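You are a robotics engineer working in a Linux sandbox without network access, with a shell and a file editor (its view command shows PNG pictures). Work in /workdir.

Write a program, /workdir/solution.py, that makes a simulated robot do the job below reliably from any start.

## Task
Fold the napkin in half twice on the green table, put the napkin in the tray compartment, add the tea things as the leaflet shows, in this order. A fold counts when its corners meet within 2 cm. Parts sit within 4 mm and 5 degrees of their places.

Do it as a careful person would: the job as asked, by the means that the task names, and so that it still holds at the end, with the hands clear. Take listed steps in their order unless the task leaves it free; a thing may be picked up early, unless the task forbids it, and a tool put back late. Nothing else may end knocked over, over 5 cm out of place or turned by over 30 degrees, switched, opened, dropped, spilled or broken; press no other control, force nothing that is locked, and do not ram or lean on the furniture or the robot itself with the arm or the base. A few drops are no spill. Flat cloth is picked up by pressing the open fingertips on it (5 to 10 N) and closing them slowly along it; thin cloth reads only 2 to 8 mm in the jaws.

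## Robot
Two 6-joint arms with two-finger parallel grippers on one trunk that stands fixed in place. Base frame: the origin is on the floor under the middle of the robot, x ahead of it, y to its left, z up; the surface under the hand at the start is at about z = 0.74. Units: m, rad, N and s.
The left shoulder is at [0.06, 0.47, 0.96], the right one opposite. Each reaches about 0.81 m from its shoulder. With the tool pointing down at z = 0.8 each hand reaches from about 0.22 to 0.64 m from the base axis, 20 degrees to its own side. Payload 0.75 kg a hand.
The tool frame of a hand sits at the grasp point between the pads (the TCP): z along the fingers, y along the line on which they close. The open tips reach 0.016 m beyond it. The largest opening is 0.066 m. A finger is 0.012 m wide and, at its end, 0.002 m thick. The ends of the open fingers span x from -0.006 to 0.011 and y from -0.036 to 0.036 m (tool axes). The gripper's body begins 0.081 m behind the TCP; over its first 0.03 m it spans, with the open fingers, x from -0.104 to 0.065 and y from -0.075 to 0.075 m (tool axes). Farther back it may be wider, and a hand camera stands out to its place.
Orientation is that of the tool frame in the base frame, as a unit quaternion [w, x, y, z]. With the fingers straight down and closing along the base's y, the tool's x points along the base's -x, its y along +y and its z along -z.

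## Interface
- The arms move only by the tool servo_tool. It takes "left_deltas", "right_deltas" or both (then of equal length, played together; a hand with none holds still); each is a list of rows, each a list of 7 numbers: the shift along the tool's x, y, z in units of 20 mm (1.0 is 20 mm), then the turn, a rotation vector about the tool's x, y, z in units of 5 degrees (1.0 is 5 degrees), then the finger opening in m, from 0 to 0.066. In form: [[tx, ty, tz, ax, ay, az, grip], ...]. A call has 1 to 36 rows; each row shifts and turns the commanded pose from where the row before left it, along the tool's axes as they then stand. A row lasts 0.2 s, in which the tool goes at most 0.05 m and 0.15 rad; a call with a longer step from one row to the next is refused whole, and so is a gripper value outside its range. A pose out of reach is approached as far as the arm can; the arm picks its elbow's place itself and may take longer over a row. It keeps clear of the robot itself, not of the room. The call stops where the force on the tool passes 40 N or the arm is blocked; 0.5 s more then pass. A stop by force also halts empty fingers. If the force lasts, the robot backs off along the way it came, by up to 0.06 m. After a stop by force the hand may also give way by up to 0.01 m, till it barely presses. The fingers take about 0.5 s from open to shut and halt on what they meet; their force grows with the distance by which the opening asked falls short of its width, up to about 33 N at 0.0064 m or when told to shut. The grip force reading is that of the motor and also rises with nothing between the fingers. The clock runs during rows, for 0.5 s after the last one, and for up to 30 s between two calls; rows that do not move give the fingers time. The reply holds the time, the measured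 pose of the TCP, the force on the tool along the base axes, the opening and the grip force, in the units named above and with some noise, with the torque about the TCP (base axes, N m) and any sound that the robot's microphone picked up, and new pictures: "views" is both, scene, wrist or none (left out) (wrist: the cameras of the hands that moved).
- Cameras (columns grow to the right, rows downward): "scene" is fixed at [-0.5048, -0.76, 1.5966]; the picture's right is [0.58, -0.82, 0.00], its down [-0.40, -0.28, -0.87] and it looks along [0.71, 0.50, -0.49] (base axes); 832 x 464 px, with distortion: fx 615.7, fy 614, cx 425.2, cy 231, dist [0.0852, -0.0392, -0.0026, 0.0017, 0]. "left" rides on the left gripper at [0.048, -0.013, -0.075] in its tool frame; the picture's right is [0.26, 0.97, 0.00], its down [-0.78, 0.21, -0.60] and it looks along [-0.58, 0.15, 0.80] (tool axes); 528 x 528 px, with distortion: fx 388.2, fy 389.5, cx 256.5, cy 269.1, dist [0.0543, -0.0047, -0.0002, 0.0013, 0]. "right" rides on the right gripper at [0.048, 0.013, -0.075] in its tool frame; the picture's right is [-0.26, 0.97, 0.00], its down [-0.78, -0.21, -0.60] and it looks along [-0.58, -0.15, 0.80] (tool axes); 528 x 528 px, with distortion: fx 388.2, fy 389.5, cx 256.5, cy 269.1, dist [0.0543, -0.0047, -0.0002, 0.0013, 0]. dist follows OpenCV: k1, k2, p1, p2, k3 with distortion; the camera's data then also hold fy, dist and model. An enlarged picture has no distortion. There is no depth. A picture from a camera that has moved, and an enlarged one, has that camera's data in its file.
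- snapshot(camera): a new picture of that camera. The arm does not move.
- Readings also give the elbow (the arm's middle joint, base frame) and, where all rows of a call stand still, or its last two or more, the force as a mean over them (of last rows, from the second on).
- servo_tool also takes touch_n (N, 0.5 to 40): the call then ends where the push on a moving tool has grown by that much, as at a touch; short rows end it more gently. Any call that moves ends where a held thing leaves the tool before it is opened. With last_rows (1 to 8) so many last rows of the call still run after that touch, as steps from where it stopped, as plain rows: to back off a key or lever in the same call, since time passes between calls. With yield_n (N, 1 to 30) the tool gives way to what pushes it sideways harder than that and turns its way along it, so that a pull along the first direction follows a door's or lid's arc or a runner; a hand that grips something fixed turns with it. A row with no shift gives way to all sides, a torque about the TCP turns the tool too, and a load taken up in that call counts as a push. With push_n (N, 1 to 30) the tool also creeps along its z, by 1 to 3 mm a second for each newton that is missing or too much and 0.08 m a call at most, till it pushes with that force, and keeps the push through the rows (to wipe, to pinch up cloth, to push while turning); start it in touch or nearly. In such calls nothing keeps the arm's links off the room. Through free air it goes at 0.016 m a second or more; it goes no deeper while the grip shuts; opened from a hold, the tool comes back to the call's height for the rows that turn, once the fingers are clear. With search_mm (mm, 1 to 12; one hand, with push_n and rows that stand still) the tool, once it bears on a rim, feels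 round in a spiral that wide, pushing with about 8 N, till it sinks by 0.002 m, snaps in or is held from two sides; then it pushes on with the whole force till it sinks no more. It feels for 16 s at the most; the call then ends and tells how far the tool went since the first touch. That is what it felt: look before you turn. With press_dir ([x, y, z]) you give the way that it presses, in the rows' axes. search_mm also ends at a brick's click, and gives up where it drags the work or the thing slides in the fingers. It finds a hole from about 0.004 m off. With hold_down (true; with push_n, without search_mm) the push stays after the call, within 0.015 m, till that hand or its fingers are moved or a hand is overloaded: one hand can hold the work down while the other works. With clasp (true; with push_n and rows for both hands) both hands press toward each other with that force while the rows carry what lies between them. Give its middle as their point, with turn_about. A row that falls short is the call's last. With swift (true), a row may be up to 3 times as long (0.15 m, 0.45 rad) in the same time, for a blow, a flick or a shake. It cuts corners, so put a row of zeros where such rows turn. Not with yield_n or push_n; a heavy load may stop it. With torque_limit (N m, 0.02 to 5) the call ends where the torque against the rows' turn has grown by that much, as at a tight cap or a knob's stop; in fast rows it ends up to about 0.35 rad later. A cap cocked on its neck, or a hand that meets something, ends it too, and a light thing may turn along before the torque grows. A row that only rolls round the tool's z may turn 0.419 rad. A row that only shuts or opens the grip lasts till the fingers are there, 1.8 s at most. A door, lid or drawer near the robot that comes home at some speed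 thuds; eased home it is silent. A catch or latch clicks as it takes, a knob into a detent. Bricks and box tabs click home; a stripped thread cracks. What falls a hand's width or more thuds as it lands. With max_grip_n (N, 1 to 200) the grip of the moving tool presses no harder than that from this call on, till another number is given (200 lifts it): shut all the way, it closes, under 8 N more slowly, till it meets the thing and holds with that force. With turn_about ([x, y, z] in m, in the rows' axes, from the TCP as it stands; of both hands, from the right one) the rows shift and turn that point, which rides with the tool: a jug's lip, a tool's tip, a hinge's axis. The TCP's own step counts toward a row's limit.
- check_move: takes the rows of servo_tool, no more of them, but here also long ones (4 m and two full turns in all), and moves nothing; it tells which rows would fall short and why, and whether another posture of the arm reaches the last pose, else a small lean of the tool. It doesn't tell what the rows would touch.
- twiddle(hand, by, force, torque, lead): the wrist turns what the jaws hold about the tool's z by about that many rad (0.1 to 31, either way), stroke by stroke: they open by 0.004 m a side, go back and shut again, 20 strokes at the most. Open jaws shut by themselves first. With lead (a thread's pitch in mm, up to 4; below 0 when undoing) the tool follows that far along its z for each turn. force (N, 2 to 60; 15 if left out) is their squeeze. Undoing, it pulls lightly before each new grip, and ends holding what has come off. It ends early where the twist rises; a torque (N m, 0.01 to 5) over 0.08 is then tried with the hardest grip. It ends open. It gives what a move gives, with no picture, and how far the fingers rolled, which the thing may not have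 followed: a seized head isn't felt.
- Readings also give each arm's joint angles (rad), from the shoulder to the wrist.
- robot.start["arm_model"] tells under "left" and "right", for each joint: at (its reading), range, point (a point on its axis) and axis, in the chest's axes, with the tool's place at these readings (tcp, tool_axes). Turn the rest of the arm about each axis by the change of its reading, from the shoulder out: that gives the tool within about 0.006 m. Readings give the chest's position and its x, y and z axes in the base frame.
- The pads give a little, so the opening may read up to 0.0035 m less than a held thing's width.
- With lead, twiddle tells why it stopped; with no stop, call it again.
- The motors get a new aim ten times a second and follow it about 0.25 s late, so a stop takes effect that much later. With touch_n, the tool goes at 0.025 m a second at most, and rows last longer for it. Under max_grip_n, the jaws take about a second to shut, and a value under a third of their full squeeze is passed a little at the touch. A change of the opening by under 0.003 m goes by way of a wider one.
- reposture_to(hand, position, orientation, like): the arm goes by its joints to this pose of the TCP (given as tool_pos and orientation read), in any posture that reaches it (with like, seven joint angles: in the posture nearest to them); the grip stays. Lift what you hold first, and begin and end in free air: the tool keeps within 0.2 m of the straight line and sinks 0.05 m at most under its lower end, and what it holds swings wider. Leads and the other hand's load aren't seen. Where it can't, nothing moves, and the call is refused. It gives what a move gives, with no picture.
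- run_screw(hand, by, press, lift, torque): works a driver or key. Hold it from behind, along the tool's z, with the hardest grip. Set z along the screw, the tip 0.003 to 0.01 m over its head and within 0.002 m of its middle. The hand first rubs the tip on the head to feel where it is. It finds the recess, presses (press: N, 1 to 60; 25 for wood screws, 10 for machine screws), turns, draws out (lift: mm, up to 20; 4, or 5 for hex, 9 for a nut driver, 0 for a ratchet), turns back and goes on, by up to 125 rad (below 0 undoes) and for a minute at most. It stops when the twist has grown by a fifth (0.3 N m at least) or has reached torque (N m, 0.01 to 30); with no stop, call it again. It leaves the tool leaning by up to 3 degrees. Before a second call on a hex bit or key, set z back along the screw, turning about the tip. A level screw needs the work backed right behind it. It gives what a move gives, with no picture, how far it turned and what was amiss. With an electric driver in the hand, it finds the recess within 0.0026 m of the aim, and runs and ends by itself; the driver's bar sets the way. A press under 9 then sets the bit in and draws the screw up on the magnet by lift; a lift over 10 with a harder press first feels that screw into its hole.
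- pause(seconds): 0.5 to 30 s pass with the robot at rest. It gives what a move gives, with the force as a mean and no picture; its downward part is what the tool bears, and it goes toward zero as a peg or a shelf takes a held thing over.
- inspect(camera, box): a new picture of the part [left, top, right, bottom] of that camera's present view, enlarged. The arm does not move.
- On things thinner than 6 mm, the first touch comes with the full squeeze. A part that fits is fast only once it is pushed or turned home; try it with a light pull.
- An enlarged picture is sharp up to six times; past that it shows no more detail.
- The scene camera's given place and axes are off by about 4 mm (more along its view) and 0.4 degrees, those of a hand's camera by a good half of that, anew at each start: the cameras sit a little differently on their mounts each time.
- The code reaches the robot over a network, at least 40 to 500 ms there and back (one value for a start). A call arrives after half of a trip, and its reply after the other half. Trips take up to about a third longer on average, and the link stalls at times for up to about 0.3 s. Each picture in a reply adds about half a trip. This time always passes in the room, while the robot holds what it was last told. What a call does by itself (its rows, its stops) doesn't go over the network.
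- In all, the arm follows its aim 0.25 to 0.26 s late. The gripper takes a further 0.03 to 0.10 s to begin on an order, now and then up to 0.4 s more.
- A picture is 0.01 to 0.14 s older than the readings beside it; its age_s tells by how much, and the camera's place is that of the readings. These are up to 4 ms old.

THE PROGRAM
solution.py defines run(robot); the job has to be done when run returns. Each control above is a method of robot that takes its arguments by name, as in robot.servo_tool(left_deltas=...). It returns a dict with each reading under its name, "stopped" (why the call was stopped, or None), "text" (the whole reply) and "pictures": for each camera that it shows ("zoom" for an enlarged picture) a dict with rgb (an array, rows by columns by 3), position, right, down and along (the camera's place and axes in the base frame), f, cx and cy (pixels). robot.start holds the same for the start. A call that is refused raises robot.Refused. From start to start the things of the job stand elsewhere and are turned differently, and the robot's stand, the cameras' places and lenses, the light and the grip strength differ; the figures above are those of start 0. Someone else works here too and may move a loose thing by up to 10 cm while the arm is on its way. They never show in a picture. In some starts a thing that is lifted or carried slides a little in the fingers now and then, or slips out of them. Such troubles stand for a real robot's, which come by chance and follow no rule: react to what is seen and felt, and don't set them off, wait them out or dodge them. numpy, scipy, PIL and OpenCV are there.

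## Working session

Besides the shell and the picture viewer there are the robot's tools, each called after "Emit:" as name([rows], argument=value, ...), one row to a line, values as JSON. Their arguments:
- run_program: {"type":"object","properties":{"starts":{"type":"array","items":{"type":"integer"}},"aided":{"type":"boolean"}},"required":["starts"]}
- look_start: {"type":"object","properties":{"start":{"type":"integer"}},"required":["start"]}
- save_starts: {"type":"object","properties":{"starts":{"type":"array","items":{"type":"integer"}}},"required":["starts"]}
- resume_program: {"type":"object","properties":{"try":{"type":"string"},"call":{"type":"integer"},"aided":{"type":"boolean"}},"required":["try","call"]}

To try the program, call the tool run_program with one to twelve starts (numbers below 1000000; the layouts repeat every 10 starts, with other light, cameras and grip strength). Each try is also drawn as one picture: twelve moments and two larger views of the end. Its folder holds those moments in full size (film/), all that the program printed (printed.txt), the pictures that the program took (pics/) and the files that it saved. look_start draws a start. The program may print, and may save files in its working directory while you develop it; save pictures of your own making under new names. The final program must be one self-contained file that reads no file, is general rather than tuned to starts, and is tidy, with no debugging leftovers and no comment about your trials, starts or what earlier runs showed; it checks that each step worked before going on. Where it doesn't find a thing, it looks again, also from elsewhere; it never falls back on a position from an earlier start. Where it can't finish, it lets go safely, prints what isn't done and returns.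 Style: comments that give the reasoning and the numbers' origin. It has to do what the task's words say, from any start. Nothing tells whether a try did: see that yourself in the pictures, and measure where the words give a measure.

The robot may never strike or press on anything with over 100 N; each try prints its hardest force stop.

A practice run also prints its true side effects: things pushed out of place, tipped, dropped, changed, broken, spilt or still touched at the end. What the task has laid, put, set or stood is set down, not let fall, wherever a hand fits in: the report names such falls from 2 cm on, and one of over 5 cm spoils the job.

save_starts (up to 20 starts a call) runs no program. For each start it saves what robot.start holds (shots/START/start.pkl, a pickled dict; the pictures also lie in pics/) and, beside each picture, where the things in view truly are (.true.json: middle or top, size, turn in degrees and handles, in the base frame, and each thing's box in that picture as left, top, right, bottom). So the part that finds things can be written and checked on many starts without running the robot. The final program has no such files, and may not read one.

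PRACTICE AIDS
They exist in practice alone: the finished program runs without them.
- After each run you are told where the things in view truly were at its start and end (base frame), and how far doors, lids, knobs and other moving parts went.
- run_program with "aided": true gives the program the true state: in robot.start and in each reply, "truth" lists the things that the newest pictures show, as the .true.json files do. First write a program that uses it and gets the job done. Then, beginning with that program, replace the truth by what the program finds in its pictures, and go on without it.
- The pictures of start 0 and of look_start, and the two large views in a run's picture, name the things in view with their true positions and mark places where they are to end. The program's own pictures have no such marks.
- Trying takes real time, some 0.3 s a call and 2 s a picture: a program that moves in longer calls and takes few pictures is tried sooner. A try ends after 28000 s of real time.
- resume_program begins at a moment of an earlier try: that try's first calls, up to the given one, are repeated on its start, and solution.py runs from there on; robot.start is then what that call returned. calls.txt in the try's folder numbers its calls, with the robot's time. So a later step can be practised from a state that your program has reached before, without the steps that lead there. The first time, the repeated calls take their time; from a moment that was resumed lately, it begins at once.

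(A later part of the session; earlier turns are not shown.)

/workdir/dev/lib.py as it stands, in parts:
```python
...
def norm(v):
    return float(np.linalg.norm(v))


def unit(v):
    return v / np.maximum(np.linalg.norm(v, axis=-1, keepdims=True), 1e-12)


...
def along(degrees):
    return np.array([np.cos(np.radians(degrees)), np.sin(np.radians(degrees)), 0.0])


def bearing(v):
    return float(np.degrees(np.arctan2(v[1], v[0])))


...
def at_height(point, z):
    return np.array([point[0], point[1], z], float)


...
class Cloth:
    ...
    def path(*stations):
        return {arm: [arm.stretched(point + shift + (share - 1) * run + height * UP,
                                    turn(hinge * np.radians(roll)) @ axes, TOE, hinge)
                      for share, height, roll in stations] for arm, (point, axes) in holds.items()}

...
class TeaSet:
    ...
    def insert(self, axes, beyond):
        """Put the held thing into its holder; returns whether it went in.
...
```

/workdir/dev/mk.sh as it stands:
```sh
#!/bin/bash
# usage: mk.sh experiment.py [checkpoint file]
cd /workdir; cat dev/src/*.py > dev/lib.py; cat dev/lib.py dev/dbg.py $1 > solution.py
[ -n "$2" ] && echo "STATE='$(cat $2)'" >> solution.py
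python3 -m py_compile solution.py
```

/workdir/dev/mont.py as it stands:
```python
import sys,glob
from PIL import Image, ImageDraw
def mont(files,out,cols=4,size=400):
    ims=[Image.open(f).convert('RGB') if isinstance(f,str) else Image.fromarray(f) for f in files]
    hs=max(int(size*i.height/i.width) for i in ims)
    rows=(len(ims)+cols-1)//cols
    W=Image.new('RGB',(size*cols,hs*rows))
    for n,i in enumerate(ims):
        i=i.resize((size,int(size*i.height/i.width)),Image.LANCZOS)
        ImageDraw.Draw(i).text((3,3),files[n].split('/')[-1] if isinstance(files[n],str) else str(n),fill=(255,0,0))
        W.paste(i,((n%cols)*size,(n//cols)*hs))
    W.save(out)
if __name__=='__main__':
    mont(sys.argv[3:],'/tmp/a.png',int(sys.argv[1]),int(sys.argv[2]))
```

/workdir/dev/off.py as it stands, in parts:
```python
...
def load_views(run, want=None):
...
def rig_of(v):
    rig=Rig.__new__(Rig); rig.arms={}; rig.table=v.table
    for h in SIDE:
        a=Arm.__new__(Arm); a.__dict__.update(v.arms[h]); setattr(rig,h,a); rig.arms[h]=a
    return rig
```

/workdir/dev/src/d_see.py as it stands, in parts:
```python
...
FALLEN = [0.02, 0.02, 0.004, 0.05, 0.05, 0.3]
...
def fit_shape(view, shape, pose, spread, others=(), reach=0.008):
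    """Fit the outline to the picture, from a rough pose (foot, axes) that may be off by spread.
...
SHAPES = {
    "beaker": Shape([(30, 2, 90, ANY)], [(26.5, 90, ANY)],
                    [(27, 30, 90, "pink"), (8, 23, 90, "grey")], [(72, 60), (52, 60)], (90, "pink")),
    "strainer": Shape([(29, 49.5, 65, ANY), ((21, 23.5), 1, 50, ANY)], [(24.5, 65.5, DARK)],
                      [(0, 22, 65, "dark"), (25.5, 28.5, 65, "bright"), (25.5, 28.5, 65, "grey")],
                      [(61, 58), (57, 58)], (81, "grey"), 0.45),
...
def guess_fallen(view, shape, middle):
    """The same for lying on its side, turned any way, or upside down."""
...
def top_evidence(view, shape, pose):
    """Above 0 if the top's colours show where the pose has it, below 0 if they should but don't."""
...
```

```bash
cd /workdir/dev; cat src/f_napkin.py
```

```text
# ---------------------------------------------------------------- the napkin
#
# Pinching crumples this cloth, so corners are never pinched. Both hands pinch the line of the
# fold and lift it until the halves hang side by side, which brings their corners together.
# Then they draw it along while they lower it, so that it comes to lie from the corners on.

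NAPKIN = 0.32                            # its side
TOE = np.array([0.008, 0.0, 0.0156])     # the corner of a fingertip that a leaning hand stands on


class Cloth:
    """The smallest rectangle round the napkin, and the views that show it there."""

    def __init__(self, grid, outline, views):
        cell, size, angle = cv2.minAreaRect(outline)
        self.outline = points = grid.point(outline)
        self.views = views
        # The far corners are the ones that have to meet, and they lie flat, unlike a fold.
        left, right = (points[np.argsort(points @ along(wrap(angle, 90) + a))[-5:]].mean(0) for a in (45, -45))
        self.heading = bearing(left - right) - 90 if max(size) * grid.step > 0.25 else wrap(angle, 90)
        self.ahead, self.left = along(self.heading), along(self.heading + 90)
        self.depth, self.width = (np.ptp(points @ way) for way in (self.ahead, self.left))
        self.middle, self.far = grid.point(cell), (left + right) / 2
        self.fill = cv2.contourArea(cv2.convexHull(outline)) / (size[0] * size[1])

    def folds(self):
        """How often it has been neatly folded in half; None if it lies any other way.

        A fold's ridge takes up as much as 3 cm of a half; lying askew adds as much to it."""
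        sides = np.array([self.depth, self.width])
        whole, halved = np.abs(sides - NAPKIN + 0.01) < 0.03, np.abs(sides - NAPKIN / 2 + 0.003) < 0.035
        return int(halved.sum()) if (whole | halved).all() and self.fill > 0.85 else None


def outline_cloth(views, middle):
    """The napkin as these views show it on the level of this point, or None."""
    grid = Grid(middle, 0.33, 0.001)
    pixels = [view.project(grid.points()) for view in views]

    def shown(hues, brightness):
        return np.array([view.sample(p, coloured(view, hues) * view.clear * (view.rgb[..., 1] > brightness)) > 0.5
                         for view, p in zip(views, pixels)])

    seen = shown(" ".join(HUES), -1)
    ground = cv2.morphologyEx(np.uint8(shown("table wood", 60).any(0)), cv2.MORPH_OPEN, grid.disc(0.006))
    if not ground.any():
        return None
    on_table = cv2.erode(cv2.fillConvexPoly(0 * ground, cv2.convexHull(cv2.findNonZero(ground)), 1), grid.disc(0.006))
    # What stands up from the table lands elsewhere in each view, so all of them have to agree.
    white = (shown("grey", 100) | ~seen).all(0) * seen.any(0) * on_table
    # Opening takes off slivers of floor along the table's edge, and closing bridges the 6 mm
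    # stripe that parts the hem from the rest.
    white = cv2.morphologyEx(white, cv2.MORPH_OPEN, np.ones((3, 3)))
    white = cv2.morphologyEx(white, cv2.MORPH_CLOSE, grid.disc(0.014))
    printed = shown("yellow lime pink", 0).any(0)
    best, most = None, 400
    for contour in cv2.findContours(white, cv2.RETR_EXTERNAL, cv2.CHAIN_APPROX_NONE)[0]:
        # The leaflet is white, too, but has far less colour on it.
        if cv2.contourArea(contour) > 4000:
            count = printed[cv2.fillPoly(0 * white, [contour], 1) > 0].sum()
            if count > most:
                best, most = Cloth(grid, contour[:, 0], views), count
    return best


def find_cloth(rig, around):
    """Look at the napkin on the table from both sides, till it is in the middle of the views."""
    cloth = None
    for aside in ((0, 0, 0), (0.08, 0, 0), (-0.08, 0.1, 0), (0, -0.2, 0)):
        around = cloth.middle if cloth else around + aside
        rig.go({arm: [arm.stretched(around + [-0.05, 0.18 * SIDE[name], 0.24], attitude(-78 * SIDE[name]))]
                for name, arm in rig.arms.items()}, speed=0.2, grip=OPEN, rest=2)
        cloth = outline_cloth([rig.look(name) for name in rig.arms], around)
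        if cloth and norm(cloth.middle - around) < 0.05:
            return cloth
    raise Trouble("the napkin was not found")


def find_table_edge(cloth):
    """How near the robot (x) the table is seen to reach in front of the napkin."""
    xs = np.arange(cloth.middle[0] - cloth.depth / 2 - 0.012, 0.1, -0.002)
    points = np.array([[[x, cloth.middle[1] + y, cloth.middle[2]] for y in np.linspace(-0.25, 0.25, 51)] for x in xs])
    green = sum(view.sample(view.project(points), coloured(view, "table") * view.clear * (view.rgb[..., 1] > 70))
                for view in cloth.views)
    return xs[max(np.argmin(np.r_[green.sum(1) > 1.5, False]) - 1, 0)]


def print_shift(cloth, view, point):
    """By how much a hand close above sees the print round a point off where it was surveyed.

    That is the hand's own error here. None if the print doesn't match: it has been moved."""
    grid = Grid(point, 0.1, 0.001)
    images, seen = (np.array(x) for x in zip(*[v.from_above(grid) for v in cloth.views + [view]]))
    hues = np.array([cv2.GaussianBlur(np.diff(np.log(image + 8)), (0, 0), 1.5) for image in images])
    before = (hues[:-1] * seen[:-1, ..., None]).sum(0) / np.maximum(seen[:-1].sum(0), 1)[..., None]
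    inner = np.s_[10:-10, 10:-10]
    usable = seen[-1] & (cv2.erode(np.uint8(seen[:-1].any(0)), grid.disc(0.02)) > 0)
    match = np.nan_to_num(cv2.matchTemplate(np.float32(before), hues[-1][inner], cv2.TM_CCOEFF_NORMED,
                                            mask=np.uint8(usable[inner])), posinf=0, neginf=0)
    _, best, _, cell = cv2.minMaxLoc(cv2.resize(match, None, fx=5, fy=5, interpolation=cv2.INTER_LANCZOS4))
    shift = np.r_[10 - (np.array(cell) - 2) / 5, 0] * grid.step
    NOTE("match", view.camera, best, shift)
    return shift if best > 0.6 and np.abs(shift).max() < 0.009 else None


def on_toe(point, axes):
    return point - axes @ TOE, axes


def touch_down(rig, holds):
    """From just above, set each hand's toes on its (point, axes), without a push."""
    rig.trim({arm: on_toe(point + 0.008 * UP, axes) for arm, (point, axes) in holds.items()}, 0.001, 3)
    rig.move({arm: [on_toe(*hold)] for arm, hold in holds.items()}, speed=0.03, free=False)


def pinch(rig, holds, squeeze, sweep=None):
    """From just above, pinch the cloth at each hand's (point, axes); returns whether all hold.

    The hands shift by sweep, if given, while their jaws close."""
    swept = None if sweep is None else {arm: on_toe(point + sweep, axes) for arm, (point, axes) in holds.items()}
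    touch_down(rig, holds)
    for force in (8, 6, 5, 4, 3)[sweep is not None:]:
        rig.press(holds, force)
        rows = max(1, round(max(arm.width for arm in holds) / (0.011 if sweep is None else 0.008)))
        # The robot may take the sliding cloth for a thing that is lost, or friction for a blow.
        if not rig.fingers(holds, 0.0065, rows, 0, swept):
            break
    # The ridge has to be clamped while the fingers still press, or it sinks out of the jaws.
    # Jaws that rub on the table stall at a few newtons, unless their force is named.
    rig.fingers(holds, 0, rest=1, max_grip_n=squeeze)
    rig.press(holds, 0, rest=2)
    NOTE("pinch", [(arm.width, arm.squeeze) for arm in holds])
    if min(arm.width for arm in holds) > 0.0008:  # a doubled layer reads 1.4 mm or more
        return True
    rig.fingers(holds, OPEN, rows=4, max_grip_n=200)
    return False


def fold(rig, cloth, holds, opening, squeeze, shift, run):
    """Fold along the line through the holds. That line is laid down over the run, shifted by shift.

    Returns False, with the napkin not lifted, if it has been moved or could not be pinched."""
    def over(height):
        return {arm: [arm.stretched(point + height * UP, axes, TOE, hinge)] for arm, (point, axes) in holds.items()}

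    def path(*stations):
        return {arm: [arm.stretched(point + shift + (share - 1) * run + height * UP,
                                    turn(hinge * np.radians(roll)) @ axes, TOE, hinge)
                      for share, height, roll in stations] for arm, (point, axes) in holds.items()}

    hinge = np.cross(UP, unit(run))
    hang = (NAPKIN - opening) / 2 - 0.005  # what lay under and between the fingers is in the jaws
    # The hems have to graze the table till they trail; landing steeply, they fold under.
    # The hands roll over, so that the ridge in their jaws comes to lie as well.
    lift = path((0, hang + 0.018, 25))
    lay = path((0.1, hang + 0.006, 25), (0.46, hang - 0.014, 25), (0.68, hang - 0.04, 25),
               (0.86, 0.048, 25), (1, 0.008, 25))
    leave = path((1.06, 0.04, 25), (1.03, 0.09, 5))

    rig.go(over(0.04), grip=opening, speed=0.1, rest=2)
    for arm, (point, axes) in holds.items():
        error = print_shift(cloth, rig.look(arm.name), point)
        if error is None:
            return False
        holds[arm] = point + error, axes
    rig.go(over(0.016), speed=0.1, rest=1)
    if not pinch(rig, holds, squeeze):
        rig.go(over(0.06), speed=0.07)
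        return False
    rig.go({arm: rise + lift[arm] for arm, rise in over(0.08).items()}, speed=0.07, rest=2)
    NOTE("up", [(arm.width, arm.squeeze) for arm in holds])
    rig.go(lay, speed=0.06, rest=1)
    NOTE("down", [(arm.width, arm.squeeze) for arm in holds])
    rig.fingers(holds, 0.02, rows=2, max_grip_n=200)  # any wider would push the layers apart
    rig.go(leave, speed=0.08)
    return True


def fold_first(rig, cloth):
    """Fold the far half onto the near one; returns where the napkin then is."""
    # The second fold needs both hands on one line, so the half is laid midway between the
    # shoulders, and as near them as the table's edge and the robot's platform (0.31 m) allow.
    end = np.array([max(find_table_edge(cloth) + 0.03, 0.315), 0, rig.table])
    # The second fold draws the lower layer's corners back by about 5 mm, so that gets more length.
    # If its right hem stuck out, the table would catch it there and drag it out; a line turned
    # by 0.3 degrees covers that hem by 2 mm.
    line, holds = cloth.middle + 0.0025 * cloth.ahead, {}
    for name, arm in rig.arms.items():
        point = line + SIDE[name] * (cloth.width / 2 - 0.045) * along(cloth.heading + 90.3)
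        heading = cloth.heading - 90 * SIDE[name]
        holds[arm] = point, attitude(heading, max(12, arm.least_lean([point + 0.08 * UP], heading) or 0))
    rig.go({arm: [arm.stretched(point + 0.12 * UP, axes)] for arm, (point, axes) in holds.items()})
    done = fold(rig, cloth, holds, 0.045, 25, end - cloth.middle, -0.27 * cloth.ahead)
    return end + [0.07, 0, 0] if done else cloth.middle


def fold_second(rig, cloth):
    """Fold the left half onto the right one; returns where the napkin then is."""
    far, near = (cloth.far - inset * cloth.ahead for inset in (0.028, 0.122))
    # With 33 degrees more lean, the near hand's camera box fits under the far hand's body.
    lean = min(rig.right.least_lean([far + 0.02 * UP], cloth.heading) or 0, 15)
    holds = {rig.right: (far, attitude(cloth.heading, lean)), rig.left: (near, attitude(cloth.heading, lean + 33))}
    beside = on_toe(near + [0, 0.22, 0.16], holds[rig.left][1])
    rig.go({rig.left: [beside]}, speed=0.2)
    rig.go({rig.right: [rig.right.stretched(far + 0.06 * UP, holds[rig.right][1], TOE, cloth.ahead)]})
    rig.go({rig.left: [on_toe(near + [-0.015, 0, 0.06], holds[rig.left][1])]})
    # Only jaws opened all the way gather up enough of the inner layer to hold it.
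    end = np.array([cloth.middle[0], -0.075, rig.table])
    done = fold(rig, cloth, holds, OPEN, 11, end - cloth.middle, -0.23 * cloth.left)
    p, axes = rig.left.pose()
    rig.go({rig.left: [(p + [-0.015, 0, 0.01], axes), beside]})
    p, axes = rig.right.pose()
    rig.go({rig.right: [(p + [0, -0.12, 0.08], axes)]})
    return end + 0.065 * cloth.left if done else cloth.middle


def outermost_corners(views, around, heading):
    """Of the napkin's corners near a point, the two farthest to the left and right of the heading."""
    grid = Grid(around, 0.045, 0.0004)
    bare, seen = np.max([[view.sample(view.project(grid.points()), mask * view.clear)
                          for mask in (coloured(view, "table wood"), 1)] for view in views], 0)
    cloth = np.float32(cv2.GaussianBlur(bare, (0, 0), 1) < 0.5)
    outline = largest_patch(cloth)
    if outline is None:
        return None
    # Round a point of a hem, half is cloth; round a corner, only a quarter.
    disc = grid.disc(0.008)
    sharp = (cv2.filter2D(cloth, -1, disc / disc.sum()) < 0.41) & (cv2.erode(seen, disc, borderValue=0) > 0.99)
    corners = grid.point(outline[sharp[outline[:, 1], outline[:, 0]]])
    order = np.argsort(corners @ along(heading + 90))
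    return (corners[order[-3:]].mean(0), corners[order[:3]].mean(0)) if len(order) else None


def square_corners(rig, cloth):
    """Slide the four corners together if the layers have fanned out; returns whether they had."""
    arm, heading, gaps = rig.right, cloth.heading + 45, []
    middle = cloth.outline[np.argmax(cloth.outline @ along(heading))]
    for tries_left in range(4, -1, -1):
        views = []
        for side in (-40, 40):   # seen along its length, a hem is in its true place even if it stands up
            over = middle - 0.035 * along(heading + side) + 0.07 * UP
            rig.go({arm: [arm.stretched(over, attitude(heading + side, 10), TOE)]}, grip=OPEN, rest=2)
            views.append(rig.look(arm.name))
        corners = outermost_corners(views, middle, heading)
        if corners is None:
            middle = middle + 0.015 * along(heading + 90 * tries_left)
            continue
        gaps.append(norm(corners[0] - corners[1]))
        NOTE("corners", corners[0], corners[1], gaps[-1])
        if gaps[-1] < 0.015 or not tries_left:   # 5 mm are kept in hand for what the outline doesn't show
            break
        # Each toe stands on the very hem beside its corner, where no other layer lies under it,
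        # and the lean keeps the heels off the upper layers.
        left, right = (corner - 0.0065 * along(heading + side) for corner, side in zip(corners, (-32, 32)))
        middle, opening = (left + right) / 2, min(norm(left - right) - 0.003, OPEN)
        over = arm.stretched(middle + 0.016 * UP, attitude(bearing(left - right) - 90, 30), TOE, unit(left - right))
        rig.go({arm: [over]}, speed=0.1, grip=opening, rest=1)
        touch_down(rig, {arm: (middle, over[1])})
        rig.press([arm], 4)
        NOTE2("squaring", rig, "a")
        rig.fingers([arm], opening - 0.8 * gaps[-1], rows=2, rest=0)
        NOTE2("squaring", rig, "b")
        rig.press([arm], 0)
        rig.go({arm: [over]}, speed=0.06)
    if not gaps or gaps[-1] > 0.02:
        raise Trouble("the napkin's corners are not seen to meet")
    return len(gaps) > 1


def fold_napkin(rig, around):
    """Fold the napkin twice; returns it as it then lies."""
    for _ in range(7):
        cloth = find_cloth(rig, around)
        NOTE("cloth", cloth.middle, cloth.heading, cloth.depth, cloth.width, cloth.fill, cloth.folds())
        if cloth.folds() == 2:
            rig.park(rig.left)
            return find_cloth(rig, cloth.middle) if square_corners(rig, cloth) else cloth
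        if cloth.folds() is None:
            raise Trouble("the napkin lies neither flat nor neatly folded")
        around = (fold_first, fold_second)[cloth.folds()](rig, cloth)
    raise Trouble("the napkin could not be pinched")


def draw_napkin(rig, cloth, tray):
    """Take the folded napkin by the edge of its last fold and draw it into the compartment."""
    arm = rig.right

    def held(point, roll):
        return arm.stretched(point, turn(cloth.ahead * np.radians(roll)) @ attitude(cloth.heading), TOE, cloth.ahead)

    # Held 2 cm toward the first fold, which joins the layers, the napkin trails without fanning out.
    edge = cloth.middle - cloth.width / 2 * cloth.left - 0.02 * cloth.ahead
    edge[2] = rig.table + 0.002 + TRAY_FLOOR * (tray.distance(edge) < 0)
    rig.go({arm: [held(edge + 0.01 * cloth.left + 0.06 * UP, 6)]}, grip=OPEN, rest=2)
    view = rig.look(arm.name)
    insets = np.arange(-0.02, 0.025, 0.001)
    across = edge + insets[:, None, None] * cloth.left + np.linspace(-0.008, 0.008, 9)[:, None] * cloth.ahead
    bare = view.sample(view.project(across), coloured(view, "table wood")).mean(1)
    NOTE("edge", insets[0] + 0.001 * bare.sum())
    if not 5 < bare.sum() < 40 or print_shift(cloth, view, cloth.middle + 0.003 * UP) is None:
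        return
    # One finger pins all four layers 27 mm from the edge and stays there, so they don't shear.
    # The other, rolled down onto the table, sweeps the fold up against it.
    grip, sweep = edge + (insets[0] + 0.001 * bare.sum() + 0.0085) * cloth.left, 0.0175 * cloth.left
    rig.go({arm: [held(grip + 0.014 * UP, 6)]}, speed=0.1, grip=0.035, rest=1)
    if pinch(rig, {arm: (grip, held(grip, 6)[1])}, 11, sweep):
        grip = grip + sweep
        end = tray.point(COMPARTMENT, TRAY_FLOOR) + at_height(grip - cloth.middle, 0) - 0.008 * cloth.left
        way = end - grip
        # Kept low, most of the napkin stays lying, so that its layers don't fall open.
        rig.go({arm: [held(grip + share * way + height * UP, 30)
                      for share, height in ((0.07, 0.023), (0.3, 0.038), (0.93, 0.033), (1, 0.008))]},
               speed=0.07, rest=1)
        NOTE("down", arm.width, arm.squeeze)
        rig.fingers([arm], 0.016, rows=2, max_grip_n=200)
        rig.go({arm: [held(end - 0.03 * cloth.left + height * UP, roll) for height, roll in ((0.04, 30), (0.12, 0))]},
               speed=0.1)
    else:
        rig.go({arm: [held(grip + 0.1 * UP, 0)]}, speed=0.1)


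def stow_napkin(rig, cloth):
    """Put the folded napkin in the compartment; returns the tray."""
    rig.park(rig.left)
    tray = find_tray(rig)
    for _ in range(4):
        draw_napkin(rig, cloth, tray)
        tray = find_tray(rig, tray)
        floor = tray.point(COMPARTMENT, TRAY_FLOOR)
        seen = outline_cloth([tray.view], floor)
        if seen and tray.distance(seen.middle) < 0:
            cloth = seen
            NOTE("stowed", cloth.middle - floor, cloth.heading, cloth.depth, cloth.width, cloth.fill, cloth.folds())
            if cloth.folds() != 2:
                raise Trouble("the napkin came undone on its way into the tray")
            if np.abs(tray.place(cloth.outline) - COMPARTMENT).max() < COMPARTMENT_SIDE / 2 + 0.004:
                square_corners(rig, cloth)
                return tray
        else:
            cloth = find_cloth(rig, at_height(cloth.middle, rig.table))
            rig.park(rig.left)
    raise Trouble("the napkin could not be put in the compartment")
```

```bash
cd /workdir/dev; cat src/g_tea.py
```

```text
# ---------------------------------------------------------------- the tea things
#
# Only the right hand reaches the tray. What it can't reach, the left hand first sets down
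# between the arms. A thing is put down with the lean of the hand with which it was taken.

# In the leaflet's order: what each thing goes into, how deep, and the radius that has to enter.
LEAFLET = {"beaker": ("left recess", 0.018, 0.030), "strainer": ("beaker", 0.05, 0.0225),
           "panda lid": ("strainer", 0.007, 0.0237), "caddy": ("middle recess", 0.018, 0.025),
           "sugar pot": ("right recess", 0.018, 0.024), "sugar lid": ("sugar pot", 0.0055, 0.02)}
PAD = np.array([0.0025, 0.0, 0.005])     # midway between the pads' middles, in tool axes
# Room kept in travel beside things, over the table and over things. The arm strays by up to
# 8 mm, and a thing may slide 15 mm down the pads before it leaves them.
BESIDE, LOW, ABOVE = 0.014, 0.017, 0.025
# Where the left hand looks over its side from (mirrored for the right): x and y from its
# shoulder, and heading. Each was chosen to show the most that the fingers hide in those before.
LOOKOUTS = [(0.3, -0.2, 0), (0.3, -0.1, -75), (0.35, -0.05, -15), (0.3, -0.35, -15), (0.45, -0.2, -105)]

# The arm, its tool's axes for taking a thing, and the (cost, axes) with which it can put it down.
Plan = namedtuple("Plan", "arm take puts")


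@lru_cache
def hand_points(opening):
    """Points all over the hand, in tool axes."""
    solids = [(FINGER + [0, opening / 2, 0]) * [1, side, 1] for side in (1, -1)] + [box_corners(*b) for b in HAND]
    lines = [np.linspace(a, b, 2 + int(norm(b - a) / 0.02)) for corners in solids for a, b in combinations(corners, 2)]
    return np.unique(np.concatenate(lines), axis=0)


def opening_for(width):
    return min(width + 0.018, OPEN)


def holding(hold, axes, foot, up=UP):
    """The tool's pose, turned from axes as little as may be, that puts the held thing so."""
    hinge = np.cross(axes @ hold[1][:, 2], up)
    axes = turn(unit(hinge) * np.arcsin(norm(hinge))) @ axes
    return foot - axes @ hold[0], axes


def backed(pose, by=0.05):
    """The pose drawn back along the fingers, from where the camera shows what they will take."""
    return pose[0] - by * pose[1][:, 2], pose[1]


def wrist_turn(arm, pose):
    """By how many degrees the hand is turned from facing outward."""
    return wrap(bearing(pose[1][:, 1]) - 90 - arm.outward(pose[0]))


class TeaSet:
    """Keeps track of the tray and the tea things, and moves the things."""

    def __init__(self, rig, tray, middle):
        self.rig, self.tray = rig, tray
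        self.middle = middle     # a place on the table that both hands reach
        self.things = {}         # the pose of each thing as last seen
        self.done = []
        self.name = None         # the thing whose turn it is
        self.arm = None          # the arm whose fingers are round it
        self.hold = None         # its pose in that tool's frame while it is held

    # ---- where things are, and where they belong

    def missing(self):
        return [name for name in LEAFLET if name not in self.done]

    def seat(self, name):
        """Where a thing's foot belongs."""
        holder, depth, _ = LEAFLET[name]
        if holder in RECESSES:
            return self.tray.point(RECESSES[holder], TRAY_RIM - depth)
        return self.things[holder][0] + (SHAPES[holder].height - depth) * UP

    def twist(self, axes):
        """By how many degrees the thing has to turn from these axes: the panda faces the compartment."""
        return wrap(self.tray.heading + 180 - bearing(axes[:, 0])) if self.name == "panda lid" else 0.0

    def sits(self):
        """Whether the thing is in its place, within the task's limits less the error of seeing."""
        foot, own = self.things[self.name]
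        off = foot - self.seat(self.name)
        NOTE("sits", off, np.degrees(own[:2, 2]).round(1), self.twist(own))
        return norm(off[:2]) < 0.0035 and off[2] < 0.005 and max(np.degrees(norm(own[:, 2] - UP)),
                                                                 abs(self.twist(own))) < 3.5

    def fallen(self):
        return int(self.things[self.name][1][2, 2] < 0.7)

    def gaps(self, points):
        """For the tray, the napkin and each other thing: how far the points are beside and above it."""
        yield self.tray.distance(points), points[..., 2] - self.rig.table - TRAY_RIM
        solids = [self.tray.point(COMPARTMENT, 0.035) + 0.1 * ring(4)]
        for name in self.things.keys() - {self.name}:
            solids += list(SHAPES[name].points(self.things[name]))
        for solid in solids:
            beside, radii = (np.hypot(*(p - solid.mean(0)).T[:2]).T for p in (points, solid))
            yield beside - radii.max(), points[..., 2] - solid[:, 2].max()

    def room(self, points):
        return min(np.maximum(*gap).min() for gap in self.gaps(points))

    def free_place(self, around):
        """A place on the table near this one, with room for a thing and the fingers."""
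        places = [around + [x, y, 0] for x in (0, 0.03, 0.06) for y in np.arange(-0.06, 0.07, 0.02)]
        return max(places, key=lambda p: min(self.room(p[None]), 0.075) - 0.3 * norm(p - around))

    # ---- looking

    def others(self, name):
        """The (shape, pose) of all that may hide a thing or a recess."""
        poses = {other: (self.tray.point(place), np.eye(3)) for other, place in RECESSES.items()}
        return [(SHAPES[other], pose) for other, pose in {**poses, **self.things}.items() if other != name]

    def to_lookout(self, arm, number=0):
        """Go to a lookout; returns the middle of what it shows."""
        (x, y, heading), side = LOOKOUTS[number], SIDE[arm.name]
        place = at_height(arm.shoulder + [x, side * y, 0], self.rig.table)
        if norm(arm.pose()[0] - place - 0.3 * UP) > 0.02:
            self.travel(arm, (place + 0.3 * UP, attitude(side * heading, -15)))
        return place + 0.15 * along(side * heading)

    def survey(self):
        """Find all things that aren't yet in their places, from as many lookouts as it takes."""
        missing, sights = self.missing(), []
        for arm in self.rig.arms.values():
            self.to_lookout(self.rig.other(arm))
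            for number in range(len(LOOKOUTS)):
                middle = self.to_lookout(arm, number)
                sights.append((self.rig.look(arm.name), middle))
                for name in list(missing):
                    pose = find_shape(SHAPES[name], sights[-1:])
                    if pose and self.tray.distance(pose[0]) > 0:
                        self.things[name] = find_face(sights[-1][0], pose) if name == "panda lid" else pose
                        missing.remove(name)
                NOTE("survey", missing)
                # A later thing that stays hidden is kept clear of where it was last seen.
                if not missing or self.name not in missing and len(sights) >= 3:
                    return
        # Having slipped from a hand, it may stand on the tray or lie anywhere.
        raised = [(view, at_height(middle, z)) for view, middle in sights if view.camera == "right"
                  for z in (self.seat(self.name)[2], self.rig.table + TRAY_RIM, self.rig.table + TRAY_FLOOR + 0.003)]
        pose = find_shape(SHAPES[self.name], raised) or find_shape(SHAPES[self.name], sights + raised, guess_fallen)
        NOTE("second pass", pose and (pose[0], pose[1][:, 2]))
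        if not pose:
            raise Trouble(f"the {self.name} was not found")
        self.things[self.name] = pose

    def measure(self, view, name, pose, spread):
        """Where exactly a close view shows a thing or recess that should have this pose."""
        found, shown, fit = refit(view, SHAPES[name], pose, spread, self.others(name))
        NOTE("measure", name, found[0] - pose[0], np.degrees(found[1][:2, 2]).round(1), shown, fit)
        if shown < 0.2 or fit < max(0.45, 0.18 / shown):
            raise Trouble(f"the {name} was not where it had been seen")
        return find_face(view, found) if name == "panda lid" else found

    def check_hold(self, view):
        """Look how the thing sits in the jaws now; it may have slid."""
        p, r = self.arm.pose()
        expected = p + r @ self.hold[0], r @ self.hold[1]
        pose, shown, fit = refit(view, SHAPES[self.name], expected, LOOSE)
        NOTE("hold", (pose[0] - expected[0]) @ r, np.degrees(turn_of(pose[1] @ expected[1].T) @ r).round(1), shown, fit)
        foot, own = self.things[self.name] = pose if fit > 0.4 else expected
        self.hold = (foot - p) @ r, r.T @ own

    def check_tray(self):
        """Look whether the tray has been moved, along with what is in it."""
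        for arm in self.rig.arms.values():
            self.to_lookout(arm)
        tray = find_tray(self.rig, self.tray)
        if max(norm(tray.point(place) - self.tray.point(place)) for place in RECESSES.values()) > 0.01:
            self.tray = tray
            for name in self.done:
                self.things[name] = self.seat(name), self.things[name][1]

    def check_all(self):
        """Look over the full tray. If the topmost things are still in place, so are those under them."""
        arm, axes = self.rig.right, attitude(self.tray.heading)
        self.travel(arm, arm.stretched(self.tray.point((-0.1, 0.02), 0.24), axes))
        view = self.rig.look(arm.name)
        for name in ("panda lid", "caddy", "sugar lid"):
            pose, shown, fit = refit(view, SHAPES[name], self.things[name], STANDING, self.others(name))
            NOTE("last", name, pose[0] - self.things[name][0], shown, fit)
            if shown > 0.3 and (fit < 0.35 or norm(pose[0] - self.things[name][0]) > 0.012):
                self.done.remove(name)

    # ---- planning

    def hindrance(self, arm, grip, axes, width):
        """How awkward it is to have the pads there: the mm of room lacking round the hand,
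        plus 0.1 for each degree of lean and 0.04 for each degree that the wrist is turned."""
        position = grip - axes @ PAD
        # Lifting takes some reach, and a stretched elbow reads its friction as a large force.
        if not all(arm.reaches(position + spare, axes) for spare in (0.02 * along(arm.outward(grip)), 0.08 * UP)):
            return np.inf
        hand = position + hand_points(opening_for(width)) @ axes.T
        if hand[:, 2].min() < self.rig.table + 0.002:
            return np.inf
        return (max(0, 12 - 1e3 * self.room(hand)) + 0.1 * np.degrees(norm(axes[:, 2] + UP))
                + 0.04 * abs(wrist_turn(arm, (grip, axes))))

    def best_put(self, plan, place):
        """The plan's cheapest (cost, axes) for putting; each degree that the thing ends askew costs 0.2."""
        def askew(axes):
            own = axes @ plan.take.T @ self.things[self.name][1]
            # A thing that stays lying is easiest to stand up with its top toward the shoulder.
            return self.twist(own) if own[2, 2] > 0.5 else wrap(bearing(-own[:, 2]) - plan.arm.outward(place))

        return min(((cost + 0.2 * abs(askew(axes)), axes) for cost, axes in plan.puts), key=lambda put: put[0])

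    def plan(self, arm, place, righting=0):
        """The best Plan to bring the thing to the place, righted by so many degrees; None if none."""
        shape, (foot, own) = SHAPES[self.name], self.things[self.name]
        height, width = shape.grips[self.fallen()]
        topple = turn(unit(np.cross(UP, own[:, 2])) * np.radians(righting))
        end = place + (height * (topple.T @ own)[2, 2] - shape.points((0, topple.T @ own))[..., 2].min()) * UP
        if self.fallen():        # the jaws have to close across it, but may be rolled about it
            takes = [turn(own[:, 2] * np.radians(roll)) @ topple @ turn(UP * np.radians(bearing(own[:, 2]) + back))
                     for roll in range(-24, 25, 12) for back in (0, 180)]
            leans = range(-35, 61, 5)
        else:
            takes = [turn(UP * np.radians(arm.outward(foot) + aside)) for aside in range(-90, 91, 15)]
            leans = range(5, 56, 5)
        headings = arm.outward(place) + np.arange(-90, 91, 15)
        headings += wrap(arm.outward(foot) + self.twist(own) - headings[0], 15)
        best, least = None, np.inf
        for lean in sorted(leans, key=abs):
            if least < 0.2 * abs(lean):
                break
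            puts = [(self.hindrance(arm, end, attitude(h, lean), width), attitude(h, lean)) for h in headings]
            for take in takes:
                plan = Plan(arm, take @ attitude(0, lean), puts)
                cost = self.hindrance(arm, foot + height * own[:, 2], plan.take, width) + self.best_put(plan, place)[0]
                if cost < least:
                    best, least = plan, cost
        NOTE("plan", arm.name, self.name, least, best and [(round(bearing(a[:, 1]) - 90), round(np.degrees(np.arccos(-a[2, 2])))) for a in (best.take, self.best_put(best, place)[1])])
        return best

    def way(self, arm, goal):
        """Poses up to the goal that keep clear of everything. A held thing stays low and rather
        goes round others than over them: should it slip, it then comes to no harm."""
        start, points = arm.pose(), hand_points(arm.width if self.hold else OPEN)
        if self.hold:
            points = np.concatenate([points, *SHAPES[self.name].points(self.hold)])
        # The hand turns by way of facing outward, even if that is longer: the wrist has a stop.
        swing = np.radians(np.diff([arm.outward(pose[0]) + wrist_turn(arm, pose) for pose in (start, goal)])) * UP
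        end = goal[0], turn(-swing) @ goal[1]
        count = max(steps_between(start, end, 0.022 if self.hold else 0.036, 0.11), int(norm(swing) / 0.11))
        steps, shares = np.arange(count + 1), np.linspace(0, 1, count + 1)
        line = start[0] + shares[:, None] * (goal[0] - start[0])
        if self.hold:
            line[1:-1, 2] = line[:, 2].min()
        axes = np.array([turn(share * swing) @ between(start, end, share)[1] for share in shares])
        points = points @ axes.transpose(0, 2, 1)
        margins = np.minimum(BESIDE, 0.002 + 0.006 * np.minimum(steps, count - steps))[:, None]  # slow at the ends
        aside, ways = np.cross(UP, unit(at_height(goal[0] - start[0], 0))), []
        for bends in product((0, -0.05, 0.05, -0.1, 0.1), repeat=2):
            way = line + np.interp(shares, [0, 0.25, 0.75, 1], [0, *bends, 0])[:, None] * aside
            swept = way[:, None] + points
            lifts = [((ABOVE - above) * (beside < margins)).max(1) for beside, above in self.gaps(swept)]
            needed = way[:, 2] + np.max(lifts + [self.rig.table + LOW - swept[..., 2].min(1)], 0)
            # A height is reached a step before it is needed, climbing 35 mm a step.
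            way[:, 2] = (needed - 0.035 * np.maximum(np.abs(steps - steps[:, None]) - 1, 0)).max(1)
            length = np.linalg.norm(np.diff([start[0], *way, goal[0]], axis=0), axis=1).sum()
            ways.append((length + 3 * way[:, 2].mean(), list(zip(way, axes))))
        ways = [way for _, way in sorted(ways, key=lambda way: way[0])]
        way = next((way for way in ways if all(arm.reaches(*pose) for pose in way[2:-2:2])), ways[0])
        return [pose for pose in way if min(norm(pose[0] - start[0]), norm(pose[0] - goal[0])) > 1e-6] + [goal]

    # ---- moving

    def travel(self, arm, goal):
        if self.hold:
            self.carry(self.way(arm, goal), 0.12)
        else:
            self.rig.go({arm: self.way(arm, goal)}, speed=0.22, grip=OPEN, rest=1)

    def carry(self, path, speed):
        width = self.arm.width
        if self.rig.go({self.arm: path}, speed, "left the tool", rest=1) or self.arm.width < width - 0.007:
            self.hold = None
            raise Trouble(f"the {self.name} slipped from the hand")

    def take(self, plan):
        """Look at the thing from close by, and grip it."""
        rig, (arm, axes, _) = self.rig, plan
        height, width = SHAPES[self.name].grips[self.fallen()]

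        def grip():
            foot, own = self.things[self.name]
            return foot + height * own[:, 2] - axes @ PAD, axes

        self.to_lookout(rig.other(arm))
        self.travel(arm, backed(grip()))
        pose = self.things[self.name]
        spread = FALLEN if self.fallen() else STANDING if self.tray.distance(pose[0]) > 0 else LOOSE
        foot, own = self.things[self.name] = self.measure(rig.look(arm.name), self.name, pose, spread)
        rig.fingers([arm], opening_for(width), rows=2, rest=0, poses={arm: backed(grip(), 0.04)})
        self.arm = arm
        rig.go({arm: [grip()]}, speed=0.05, rest=1)
        if norm(arm.pose()[0] - grip()[0]) < 0.009:  # else a finger has landed on something
            rig.trim({arm: grip()}, 0.0016, 1)
            rig.fingers([arm], width - 0.009, rows=3)
        NOTE("gripped", arm.width, arm.squeeze, arm.pose()[0] - grip()[0])
        if abs(arm.width + 0.0015 - width) > 0.003:  # the pads give by about 1.5 mm
            raise Trouble(f"the {self.name} could not be gripped")
        p, r = arm.pose()
        self.hold = (foot - p) @ r - [0, (grip()[0] - p) @ r[:, 1], 0], r.T @ own  # the jaws centre it

    def release(self):
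        """Open the jaws and draw the hand back."""
        arm, self.arm, self.hold = self.arm, None, None
        arm.push = 0.0
        self.rig.fingers([arm], opening_for(arm.width + 0.002), rows=3, rest=1, poses={arm: arm.pose()})
        self.rig.go({arm: [backed(arm.pose())]}, speed=0.07, rest=1)

    def lower(self, path):
        """Go down the path slowly, and press until the thing bears; returns where its foot is."""
        self.rig.move({self.arm: path}, speed=0.02, free=False)
        self.rig.press([self.arm], 6)  # enough to overcome the joints' friction
        p, r = self.arm.pose()
        self.things[self.name] = p + r @ self.hold[0], holding(self.hold, r, p)[1] @ self.hold[1]
        return self.things[self.name][0]

    def set_down(self, place, axes):
        """Stand the held thing on the table."""
        def over(height):
            lowest = SHAPES[self.name].points((axes @ self.hold[0], axes @ self.hold[1]))[..., 2].min()
            return at_height(place - axes @ PAD, place[2] + height - lowest), axes

        self.travel(self.arm, over(LOW))
        self.check_hold(self.rig.look(self.arm.name))
        foot = self.lower([over(0.001)])
        NOTE("set", foot - place)
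        foot[2] = place[2]
        self.release()

    def hand_over(self):
        """Set the thing down between the arms. A fallen one is righted by 80 degrees, which is what
        the table leaves the hand, and from where it tips onto its foot; failing that it is turned."""
        fallen = self.fallen()
        for righting, arm in product((80, 0) if fallen else (0,), self.rig.arms.values()):
            place = self.free_place(self.middle + [0, 0.1 * fallen * SIDE[arm.name], 0])
            plan = self.plan(arm, place, righting)
            if plan:
                self.take(plan)
                self.set_down(place, self.best_put(plan, place)[1])
                return self.survey() if fallen else None
        raise Trouble(f"the {self.name} is out of reach")

    def insert(self, axes, beyond):
        """Put the held thing into its holder; returns whether it went in.

        The play is under a millimetre, less than the arm's accuracy. So the thing comes tilted
        and too far by beyond: its near edge dips in, which centres it sideways. It is drawn back till
        that edge meets the wall, and only then stood upright."""
        rig, arm, name, shape = self.rig, self.arm, self.name, SHAPES[self.name]
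        holder, depth, radius = LEAFLET[name]
        axes = turn(UP * np.radians(np.clip(self.twist(axes @ self.hold[1]), -8, 8))) @ axes
        ahead, aside = unit(at_height(-axes[:, 0], 0)), axes[:, 1]

        def station(forward, height, tilt, across=0.0):
            foot = self.seat(name) + forward * ahead + across * aside + max(depth + height, -0.002) * UP
            return holding(self.hold, axes, foot, turn(-aside * np.radians(tilt)) @ UP)

        def merit(pose):
            points = np.concatenate([hand_points(arm.width), *shape.points(self.hold)])
            room = min(self.room(pose[0] + points @ pose[1].T), 0.008)
            return arm.reaches(*pose) + room - 0.01 * norm(pose[0] - arm.pose()[0])

        # The held thing hides the holder, except from beside it, with the holder's mouth
        # 8 mm to the camera's side of the fingers.
        p, r = station(0, ABOVE, 9)
        forward = (0.008 - (self.seat(name) + depth * UP - p) @ r[:, 0]) / -(ahead @ r[:, 0])
        self.travel(arm, max((station(forward, ABOVE, 9, side * (2 * shape.radius + 0.01)) for side in (-1, 1)), key=merit))
        view = rig.look(arm.name)
        self.check_hold(view)
        foot = self.seat(name) - (SHAPES[holder].height - depth) * UP
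        found = self.measure(view, holder, (foot, np.eye(3)), STANDING)
        if holder in RECESSES:
            self.tray.middle = self.tray.middle + at_height(found[0] - foot, 0)
        else:
            self.things[holder] = found
        # The strainer has play enough, and a lid's brim allows no more than 7 degrees.
        tilt = 0 if depth > 0.03 else 9 if depth > 0.01 else 7
        beyond *= bool(tilt)
        over = station(beyond, radius * np.sin(np.radians(tilt)) + 0.007, tilt)
        self.carry([station(beyond, 0.02, tilt), over], 0.08)
        rig.trim({arm: over}, 0.0013, 2)
        NOTE("over", arm.pose()[0] - over[0])
        WATCH2(rig, name, self.seat(name), "over")
        entry = [station(beyond, -0.004, tilt), station(-1.3 * beyond, -0.0045, tilt), station(-beyond / 2, -0.01, 0)]
        if holder == "strainer":  # it slides 3 mm each way in the beaker, so its lid draws it to the middle
            self.things[holder] = self.seat(holder), found[1]
        foot = self.lower(entry + [station(0, -depth, 0)])
        NOTE("in", foot - self.seat(name), arm.force)
        if (foot - self.seat(name))[2] < max(0.0035, depth / 2):
            return True
        rig.press([arm], 0)
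        return False

    def put_in(self, plan):
        """Put the thing in its place, and look how it sits."""
        self.take(plan)
        axes = self.best_put(plan, self.seat(self.name))[1]
        if not any(self.insert(axes, beyond) for beyond in (0.003, 0.002, 0.005)):
            raise Trouble(f"the {self.name} would not go into its place")
        self.release()
        # What has sunk in deep can't be tilted; a lid can.
        spread = UPRIGHT if LEAFLET[self.name][1] > 0.01 else LOOSE
        self.things[self.name] = self.measure(self.rig.look(plan.arm.name), self.name, self.things[self.name], spread)
        WATCH2(self.rig, self.name, self.seat(self.name), "end")

    def let_go(self):
        """Free the hand; what it holds is stood on the table."""
        if self.hold:
            place, (p, axes) = self.free_place(self.middle), self.arm.pose()
            swing = self.arm.outward(place) + 90 - bearing(axes[:, 1])
            self.set_down(place, holding(self.hold, turn(UP * np.radians(swing)) @ axes, p)[1])
        elif self.arm:
            self.release()

    def add(self, name):
        """Bring one thing to its place, looking at everything anew after whatever goes wrong."""
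        self.name = name
        for attempts_left in range(7, -1, -1):
            try:
                self.survey()
                for _ in range(6):
                    if self.sits():
                        return self.done.append(name)
                    plan = not self.fallen() and self.plan(self.rig.right, self.seat(name))
                    self.put_in(plan) if plan else self.hand_over()
                raise Trouble(f"the {name} would not sit right")
            except Trouble as trouble:
                NOTE("TROUBLE", trouble)
                self.let_go()
                if not attempts_left:
                    raise
                self.check_tray()
```

```bash
cd /workdir/dev; cat off.py var.sh e29b.py; ls -t /tmp/*.py | head; ls ../runs | tail -30
```

```text
"""offline helpers: load a run"""
import pickle, glob, sys, os, json
sys.path.insert(0,'/workdir/dev')
for _f in sorted(glob.glob('/workdir/dev/src/*.py')): exec(compile(open(_f).read(),_f,'exec'))
_lk=Rig.look
exec(open('/workdir/dev/dbg.py').read()); Rig.look=_lk
from mont import mont
def stream(p):
    out=[]
    with open(p,'rb') as f:
        while True:
            try: out.append(pickle.load(f))
            except Exception: return out
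def load_views(run, want=None):
    calls=stream(run+'/calls.pkl'); out=[]
    for d in stream(run+'/views.pkl'):
        if want and not want(d): continue
        v=View.__new__(View); v.__dict__.update(d)
        p=list(calls[d['n']][2]['pictures'].values())[0]
        v.rgb=cv2.imdecode(p['rgb'],1).astype(np.float32)/(1 if d['white'] is None else d['white']); v.clear=np.ones(v.rgb.shape[:2],np.float32)
        v.balance(1.0); rig=rig_of(v)
        for a in rig.arms.values(): a.elbow=np.array(calls[d['n']][2].get(a.name+'_elbow',getattr(a,'elbow',a.shoulder+UP*0.3)))
        rig.mask_robot(v); out.append(v)
    return out
def rig_of(v):
    rig=Rig.__new__(Rig); rig.arms={}; rig.table=v.table
    for h in SIDE:
        a=Arm.__new__(Arm); a.__dict__.update(v.arms[h]); setattr(rig,h,a); rig.arms[h]=a
    return rig
#!/bin/bash
# var.sh body.py "PAR dict" [ckpt] ["'run',call"]
cd /workdir; (cat dev/hooks.py $1; echo "PAR=$2"; [ -n "$4" ] && echo "REPLAY=($4)") > /tmp/exp.py; dev/mk.sh /tmp/exp.py $3
_add=TeaSet.add
def add(tea,n):
    _add(tea,n); LOG(TRUE(n)); CKPT('n%d'%REC.n,tea.rig,tray=(tea.tray.middle,tea.tray.heading),things=tea.things,done=tea.done,middle=tea.middle)
TeaSet.add=add
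def main(robot): _run(robot); CORN('end')
/tmp/t.py
/tmp/s.py
/tmp/exp.py
/tmp/t19.py
/tmp/t18.py
/tmp/t17.py
/tmp/t16.py
/tmp/t15.py
/tmp/t14.py
/tmp/t13.py
064_start52
064_start53
064_start54
064_start55
064_start56
064_start57
064_start58
064_start59
064_start60
064_start68
065_start61
065_start62
065_start63
065_start64
065_start65
065_start66
065_start67
065_start68
065_start69
065_start70
071_start104
071_start128
071_start136
071_start160
071_start168
071_start188
071_start194
071_start70
072_start136
073_start136
```

```bash
cd /workdir/dev; cat /tmp/t.py; echo ------; cat /tmp/s.py | head -60; cat mk.sh; cat logs.sh sq.sh
```

```text
import sys,re; sys.path.insert(0,'/workdir/dev')
from off import *
pal=np.array([[255,255,255],[100,160,130],[255,150,200],[200,160,0],[255,255,0],[150,255,0],[0,120,0],[150,90,30]],np.float32)
os.system('rm /tmp/m_*'); j=0
for run,name,a,b in (('072_start136','beaker',158,177),('072_start136','beaker',221,240)):
    V=load_views('/workdir/runs/'+run,lambda d:a<=d['n']<=b and d['caller'][-1]=='survey'); S=[]
    for v in V:
        c=v.project(np.array(v.truth['pink tea beaker']['centre'])).astype(int); coloured(v,'grey')
        if min(c)<0 or max(c)>528: continue
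        im=np.hstack([cv2.getRectSubPix(x,(140,140),tuple(float(t) for t in c)) for x in (v.rgb,pal[v.hues]*v.clear[...,None])]); SAVE('/tmp/m_%d'%v.n,im)
------
from sub import sub
sub('d_see.py',('''def find_shape(shape, sights, guess=guess_standing):
''','''def top_evidence(view, shape, pose):
    """Above 0 if the top's colours show where the pose has it, below 0 if they should but don't."""
    share = seen = 1.0
    for inner, outer, height, hues in shape.patches:
        points = np.linspace(inner, outer, 4)[:, None, None] * ring(16) + height * UP
        pixels = view.project(pose[0] + points @ pose[1].T)
        share *= view.sample(pixels, coloured(view, hues) * view.clear).mean()
        seen *= view.sample(pixels, view.clear).mean()
    return max(0, unit(view.place - pose[0]) @ pose[1][:, 2] - 0.2) * (share - 0.15 * seen)


def find_shape(shape, sights, guess=guess_standing):
'''),
('''    return found[np.argmax(support)][1] if found else None
''','''    if guess is guess_fallen:    # the outline of a drum doesn't tell its two ends apart
        support = [fits * np.exp(3 * sum(top_evidence(view, shape, pose) for view, _ in sights))
                   for fits, (_, pose) in zip(support, found)]
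    return found[np.argmax(support)][1] if found else None
'''))
#!/bin/bash
# usage: mk.sh experiment.py [checkpoint file]
cd /workdir; cat dev/src/*.py > dev/lib.py; cat dev/lib.py dev/dbg.py $1 > solution.py
[ -n "$2" ] && echo "STATE='$(cat $2)'" >> solution.py
python3 -m py_compile solution.py
#!/bin/bash
# logs.sh [grep pattern] : logs of the latest run_program call; montage of its s*.png
rm -f /tmp/a.png; cd /workdir; n=$(ls -d runs/* | tail -1 | cut -d_ -f1)
for d in ${n}_*; do echo "== $d"; grep -E "${1:-.}" $d/log.txt | grep -v '^  \|^Trace\|CKPT' | cut -c1-190 | sed 's/\b0\.\([0-9]\)/.\1/g; s/, /,/g; s/  */ /g'; done
python3 dev/mont.py ${2:-6} ${3:-300} $(ls ${n}_*/s[0-9]*${4}*.png) 2>/dev/null; true
#!/bin/bash
# sq.sh prefix : true (=) and seen (~) corner spreads through the squaring
for d in /workdir/runs/$1_*; do echo -n "${d##*start}: "; awk '/ST look/{printf "%s",$NF} /\] corners/{printf "~%.0f ",$NF*1000} /stowed/{printf "| tray "} /STOPPED/{printf "[stop] "} /Trouble|Error/{printf "%s ",$0}' $d/log.txt | cut -c1-250; echo; done | grep .
```

```bash
cd /workdir/dev; cat > /tmp/t.py <<'E'
import sys,re; sys.path.insert(0,'/workdir/dev')
import off
from off import *
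off.NOTE2=lambda *a:None
for run,name,a,b,ax in (('072_start136','beaker',158,177,(0.55,-0.83)),('072_start136','beaker',221,240,(-0.97,0.26)),('073_start136','sugar pot',236,254,(0.03,-1)),('073_start136','strainer',172,190,(-0.79,0.59))):
    V=load_views('/workdir/runs/'+run,lambda d:a<=d['n']<=b and d['caller'][-1]=='survey')
    sights=[]
    for v in V:
        d=v.axes[:,2]; rig=rig_of(v); arm=rig.arms[v.camera]; p,r=arm.pose(v.joints)
        sights.append((v,at_height(p+0.15*along(bearing(r[:,1])-90),v.table)))
    shape=SHAPES[name]; found=[]
    for view,middle in sights:
        for rough in guess_fallen(view,shape,middle):
            pose,shown,fit=fit_shape(view,shape,rough,FALLEN,reach=0.012)
            found.append((fit*min(1,shown/0.6),pose))
    found=[(f,p) for f,p in found if f>shape.sure]
    sup=np.array([fit+sum(f for f,o in found if norm(o[0]-pose[0])<0.012) for fit,pose in found])
    good=np.array([pose[1][:2,2]@ax>0.9 for f,pose in found])
    print(name,len(V),len(found))
    for g in (True,False):
        if not (good==g).any(): continue
        k=np.argmax(sup*(good==g)); pose=found[k][1]; out=[]
        for view,_ in sights:
            c=unit(view.place-pose[0])@pose[1][:,2]
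            if c>0.2: out.append((round(c,2),round(top_evidence(view,shape,pose)/(c-0.2),2)))
        print('  ',g,round(sup[k],2),out)
E
time python3 /tmp/t.py 2>&1 | sed 's/np.float64//g'
```

```text
beaker 10 24
   True 12.01 [((0.37), (0.0)), ((0.47), (0.0)), ((0.51), (0.0)), ((0.25), (0.0)), ((0.57), (-0.02))]
   False 7.44 [((0.43), (0.13)), ((0.61), (0.0)), ((0.63), (-0.15)), ((0.4), (0.19))]
beaker 10 63
   True 25.0 [((0.3), (0.1)), ((0.32), (0.1)), ((0.25), (0.0)), ((0.21), (-0.14))]
   False 24.23 [((0.28), (0.08)), ((0.21), (-0.03)), ((0.27), (0.0)), ((0.46), (0.16))]
sugar pot 10 94
   True 26.32 [((0.64), (0.0)), ((0.76), (0.45)), ((0.78), (0.0)), ((0.42), (0.0)), ((0.71), (0.46))]
   False 25.56 [((0.54), (0.0)), ((0.71), (-0.15)), ((0.74), (0.0)), ((0.25), (-0.15)), ((0.6), (-0.15))]
strainer 10 18
   True 8.56 [((0.57), (-0.0)), ((0.65), (-0.05)), ((0.62), (0.0)), ((0.38), (-0.02)), ((0.29), (0.07))]
   False 1.09 [((0.9), (0.0)), ((0.95), (0.0)), ((0.96), (0.0)), ((0.82), (-0.02)), ((0.93), (-0.0)), ((0.36), (-0.15)), ((0.57), (-0.15)), ((0.21), (-0.15))]
real	0m35.124s
user	0m34.881s
sys	0m0.273s
```

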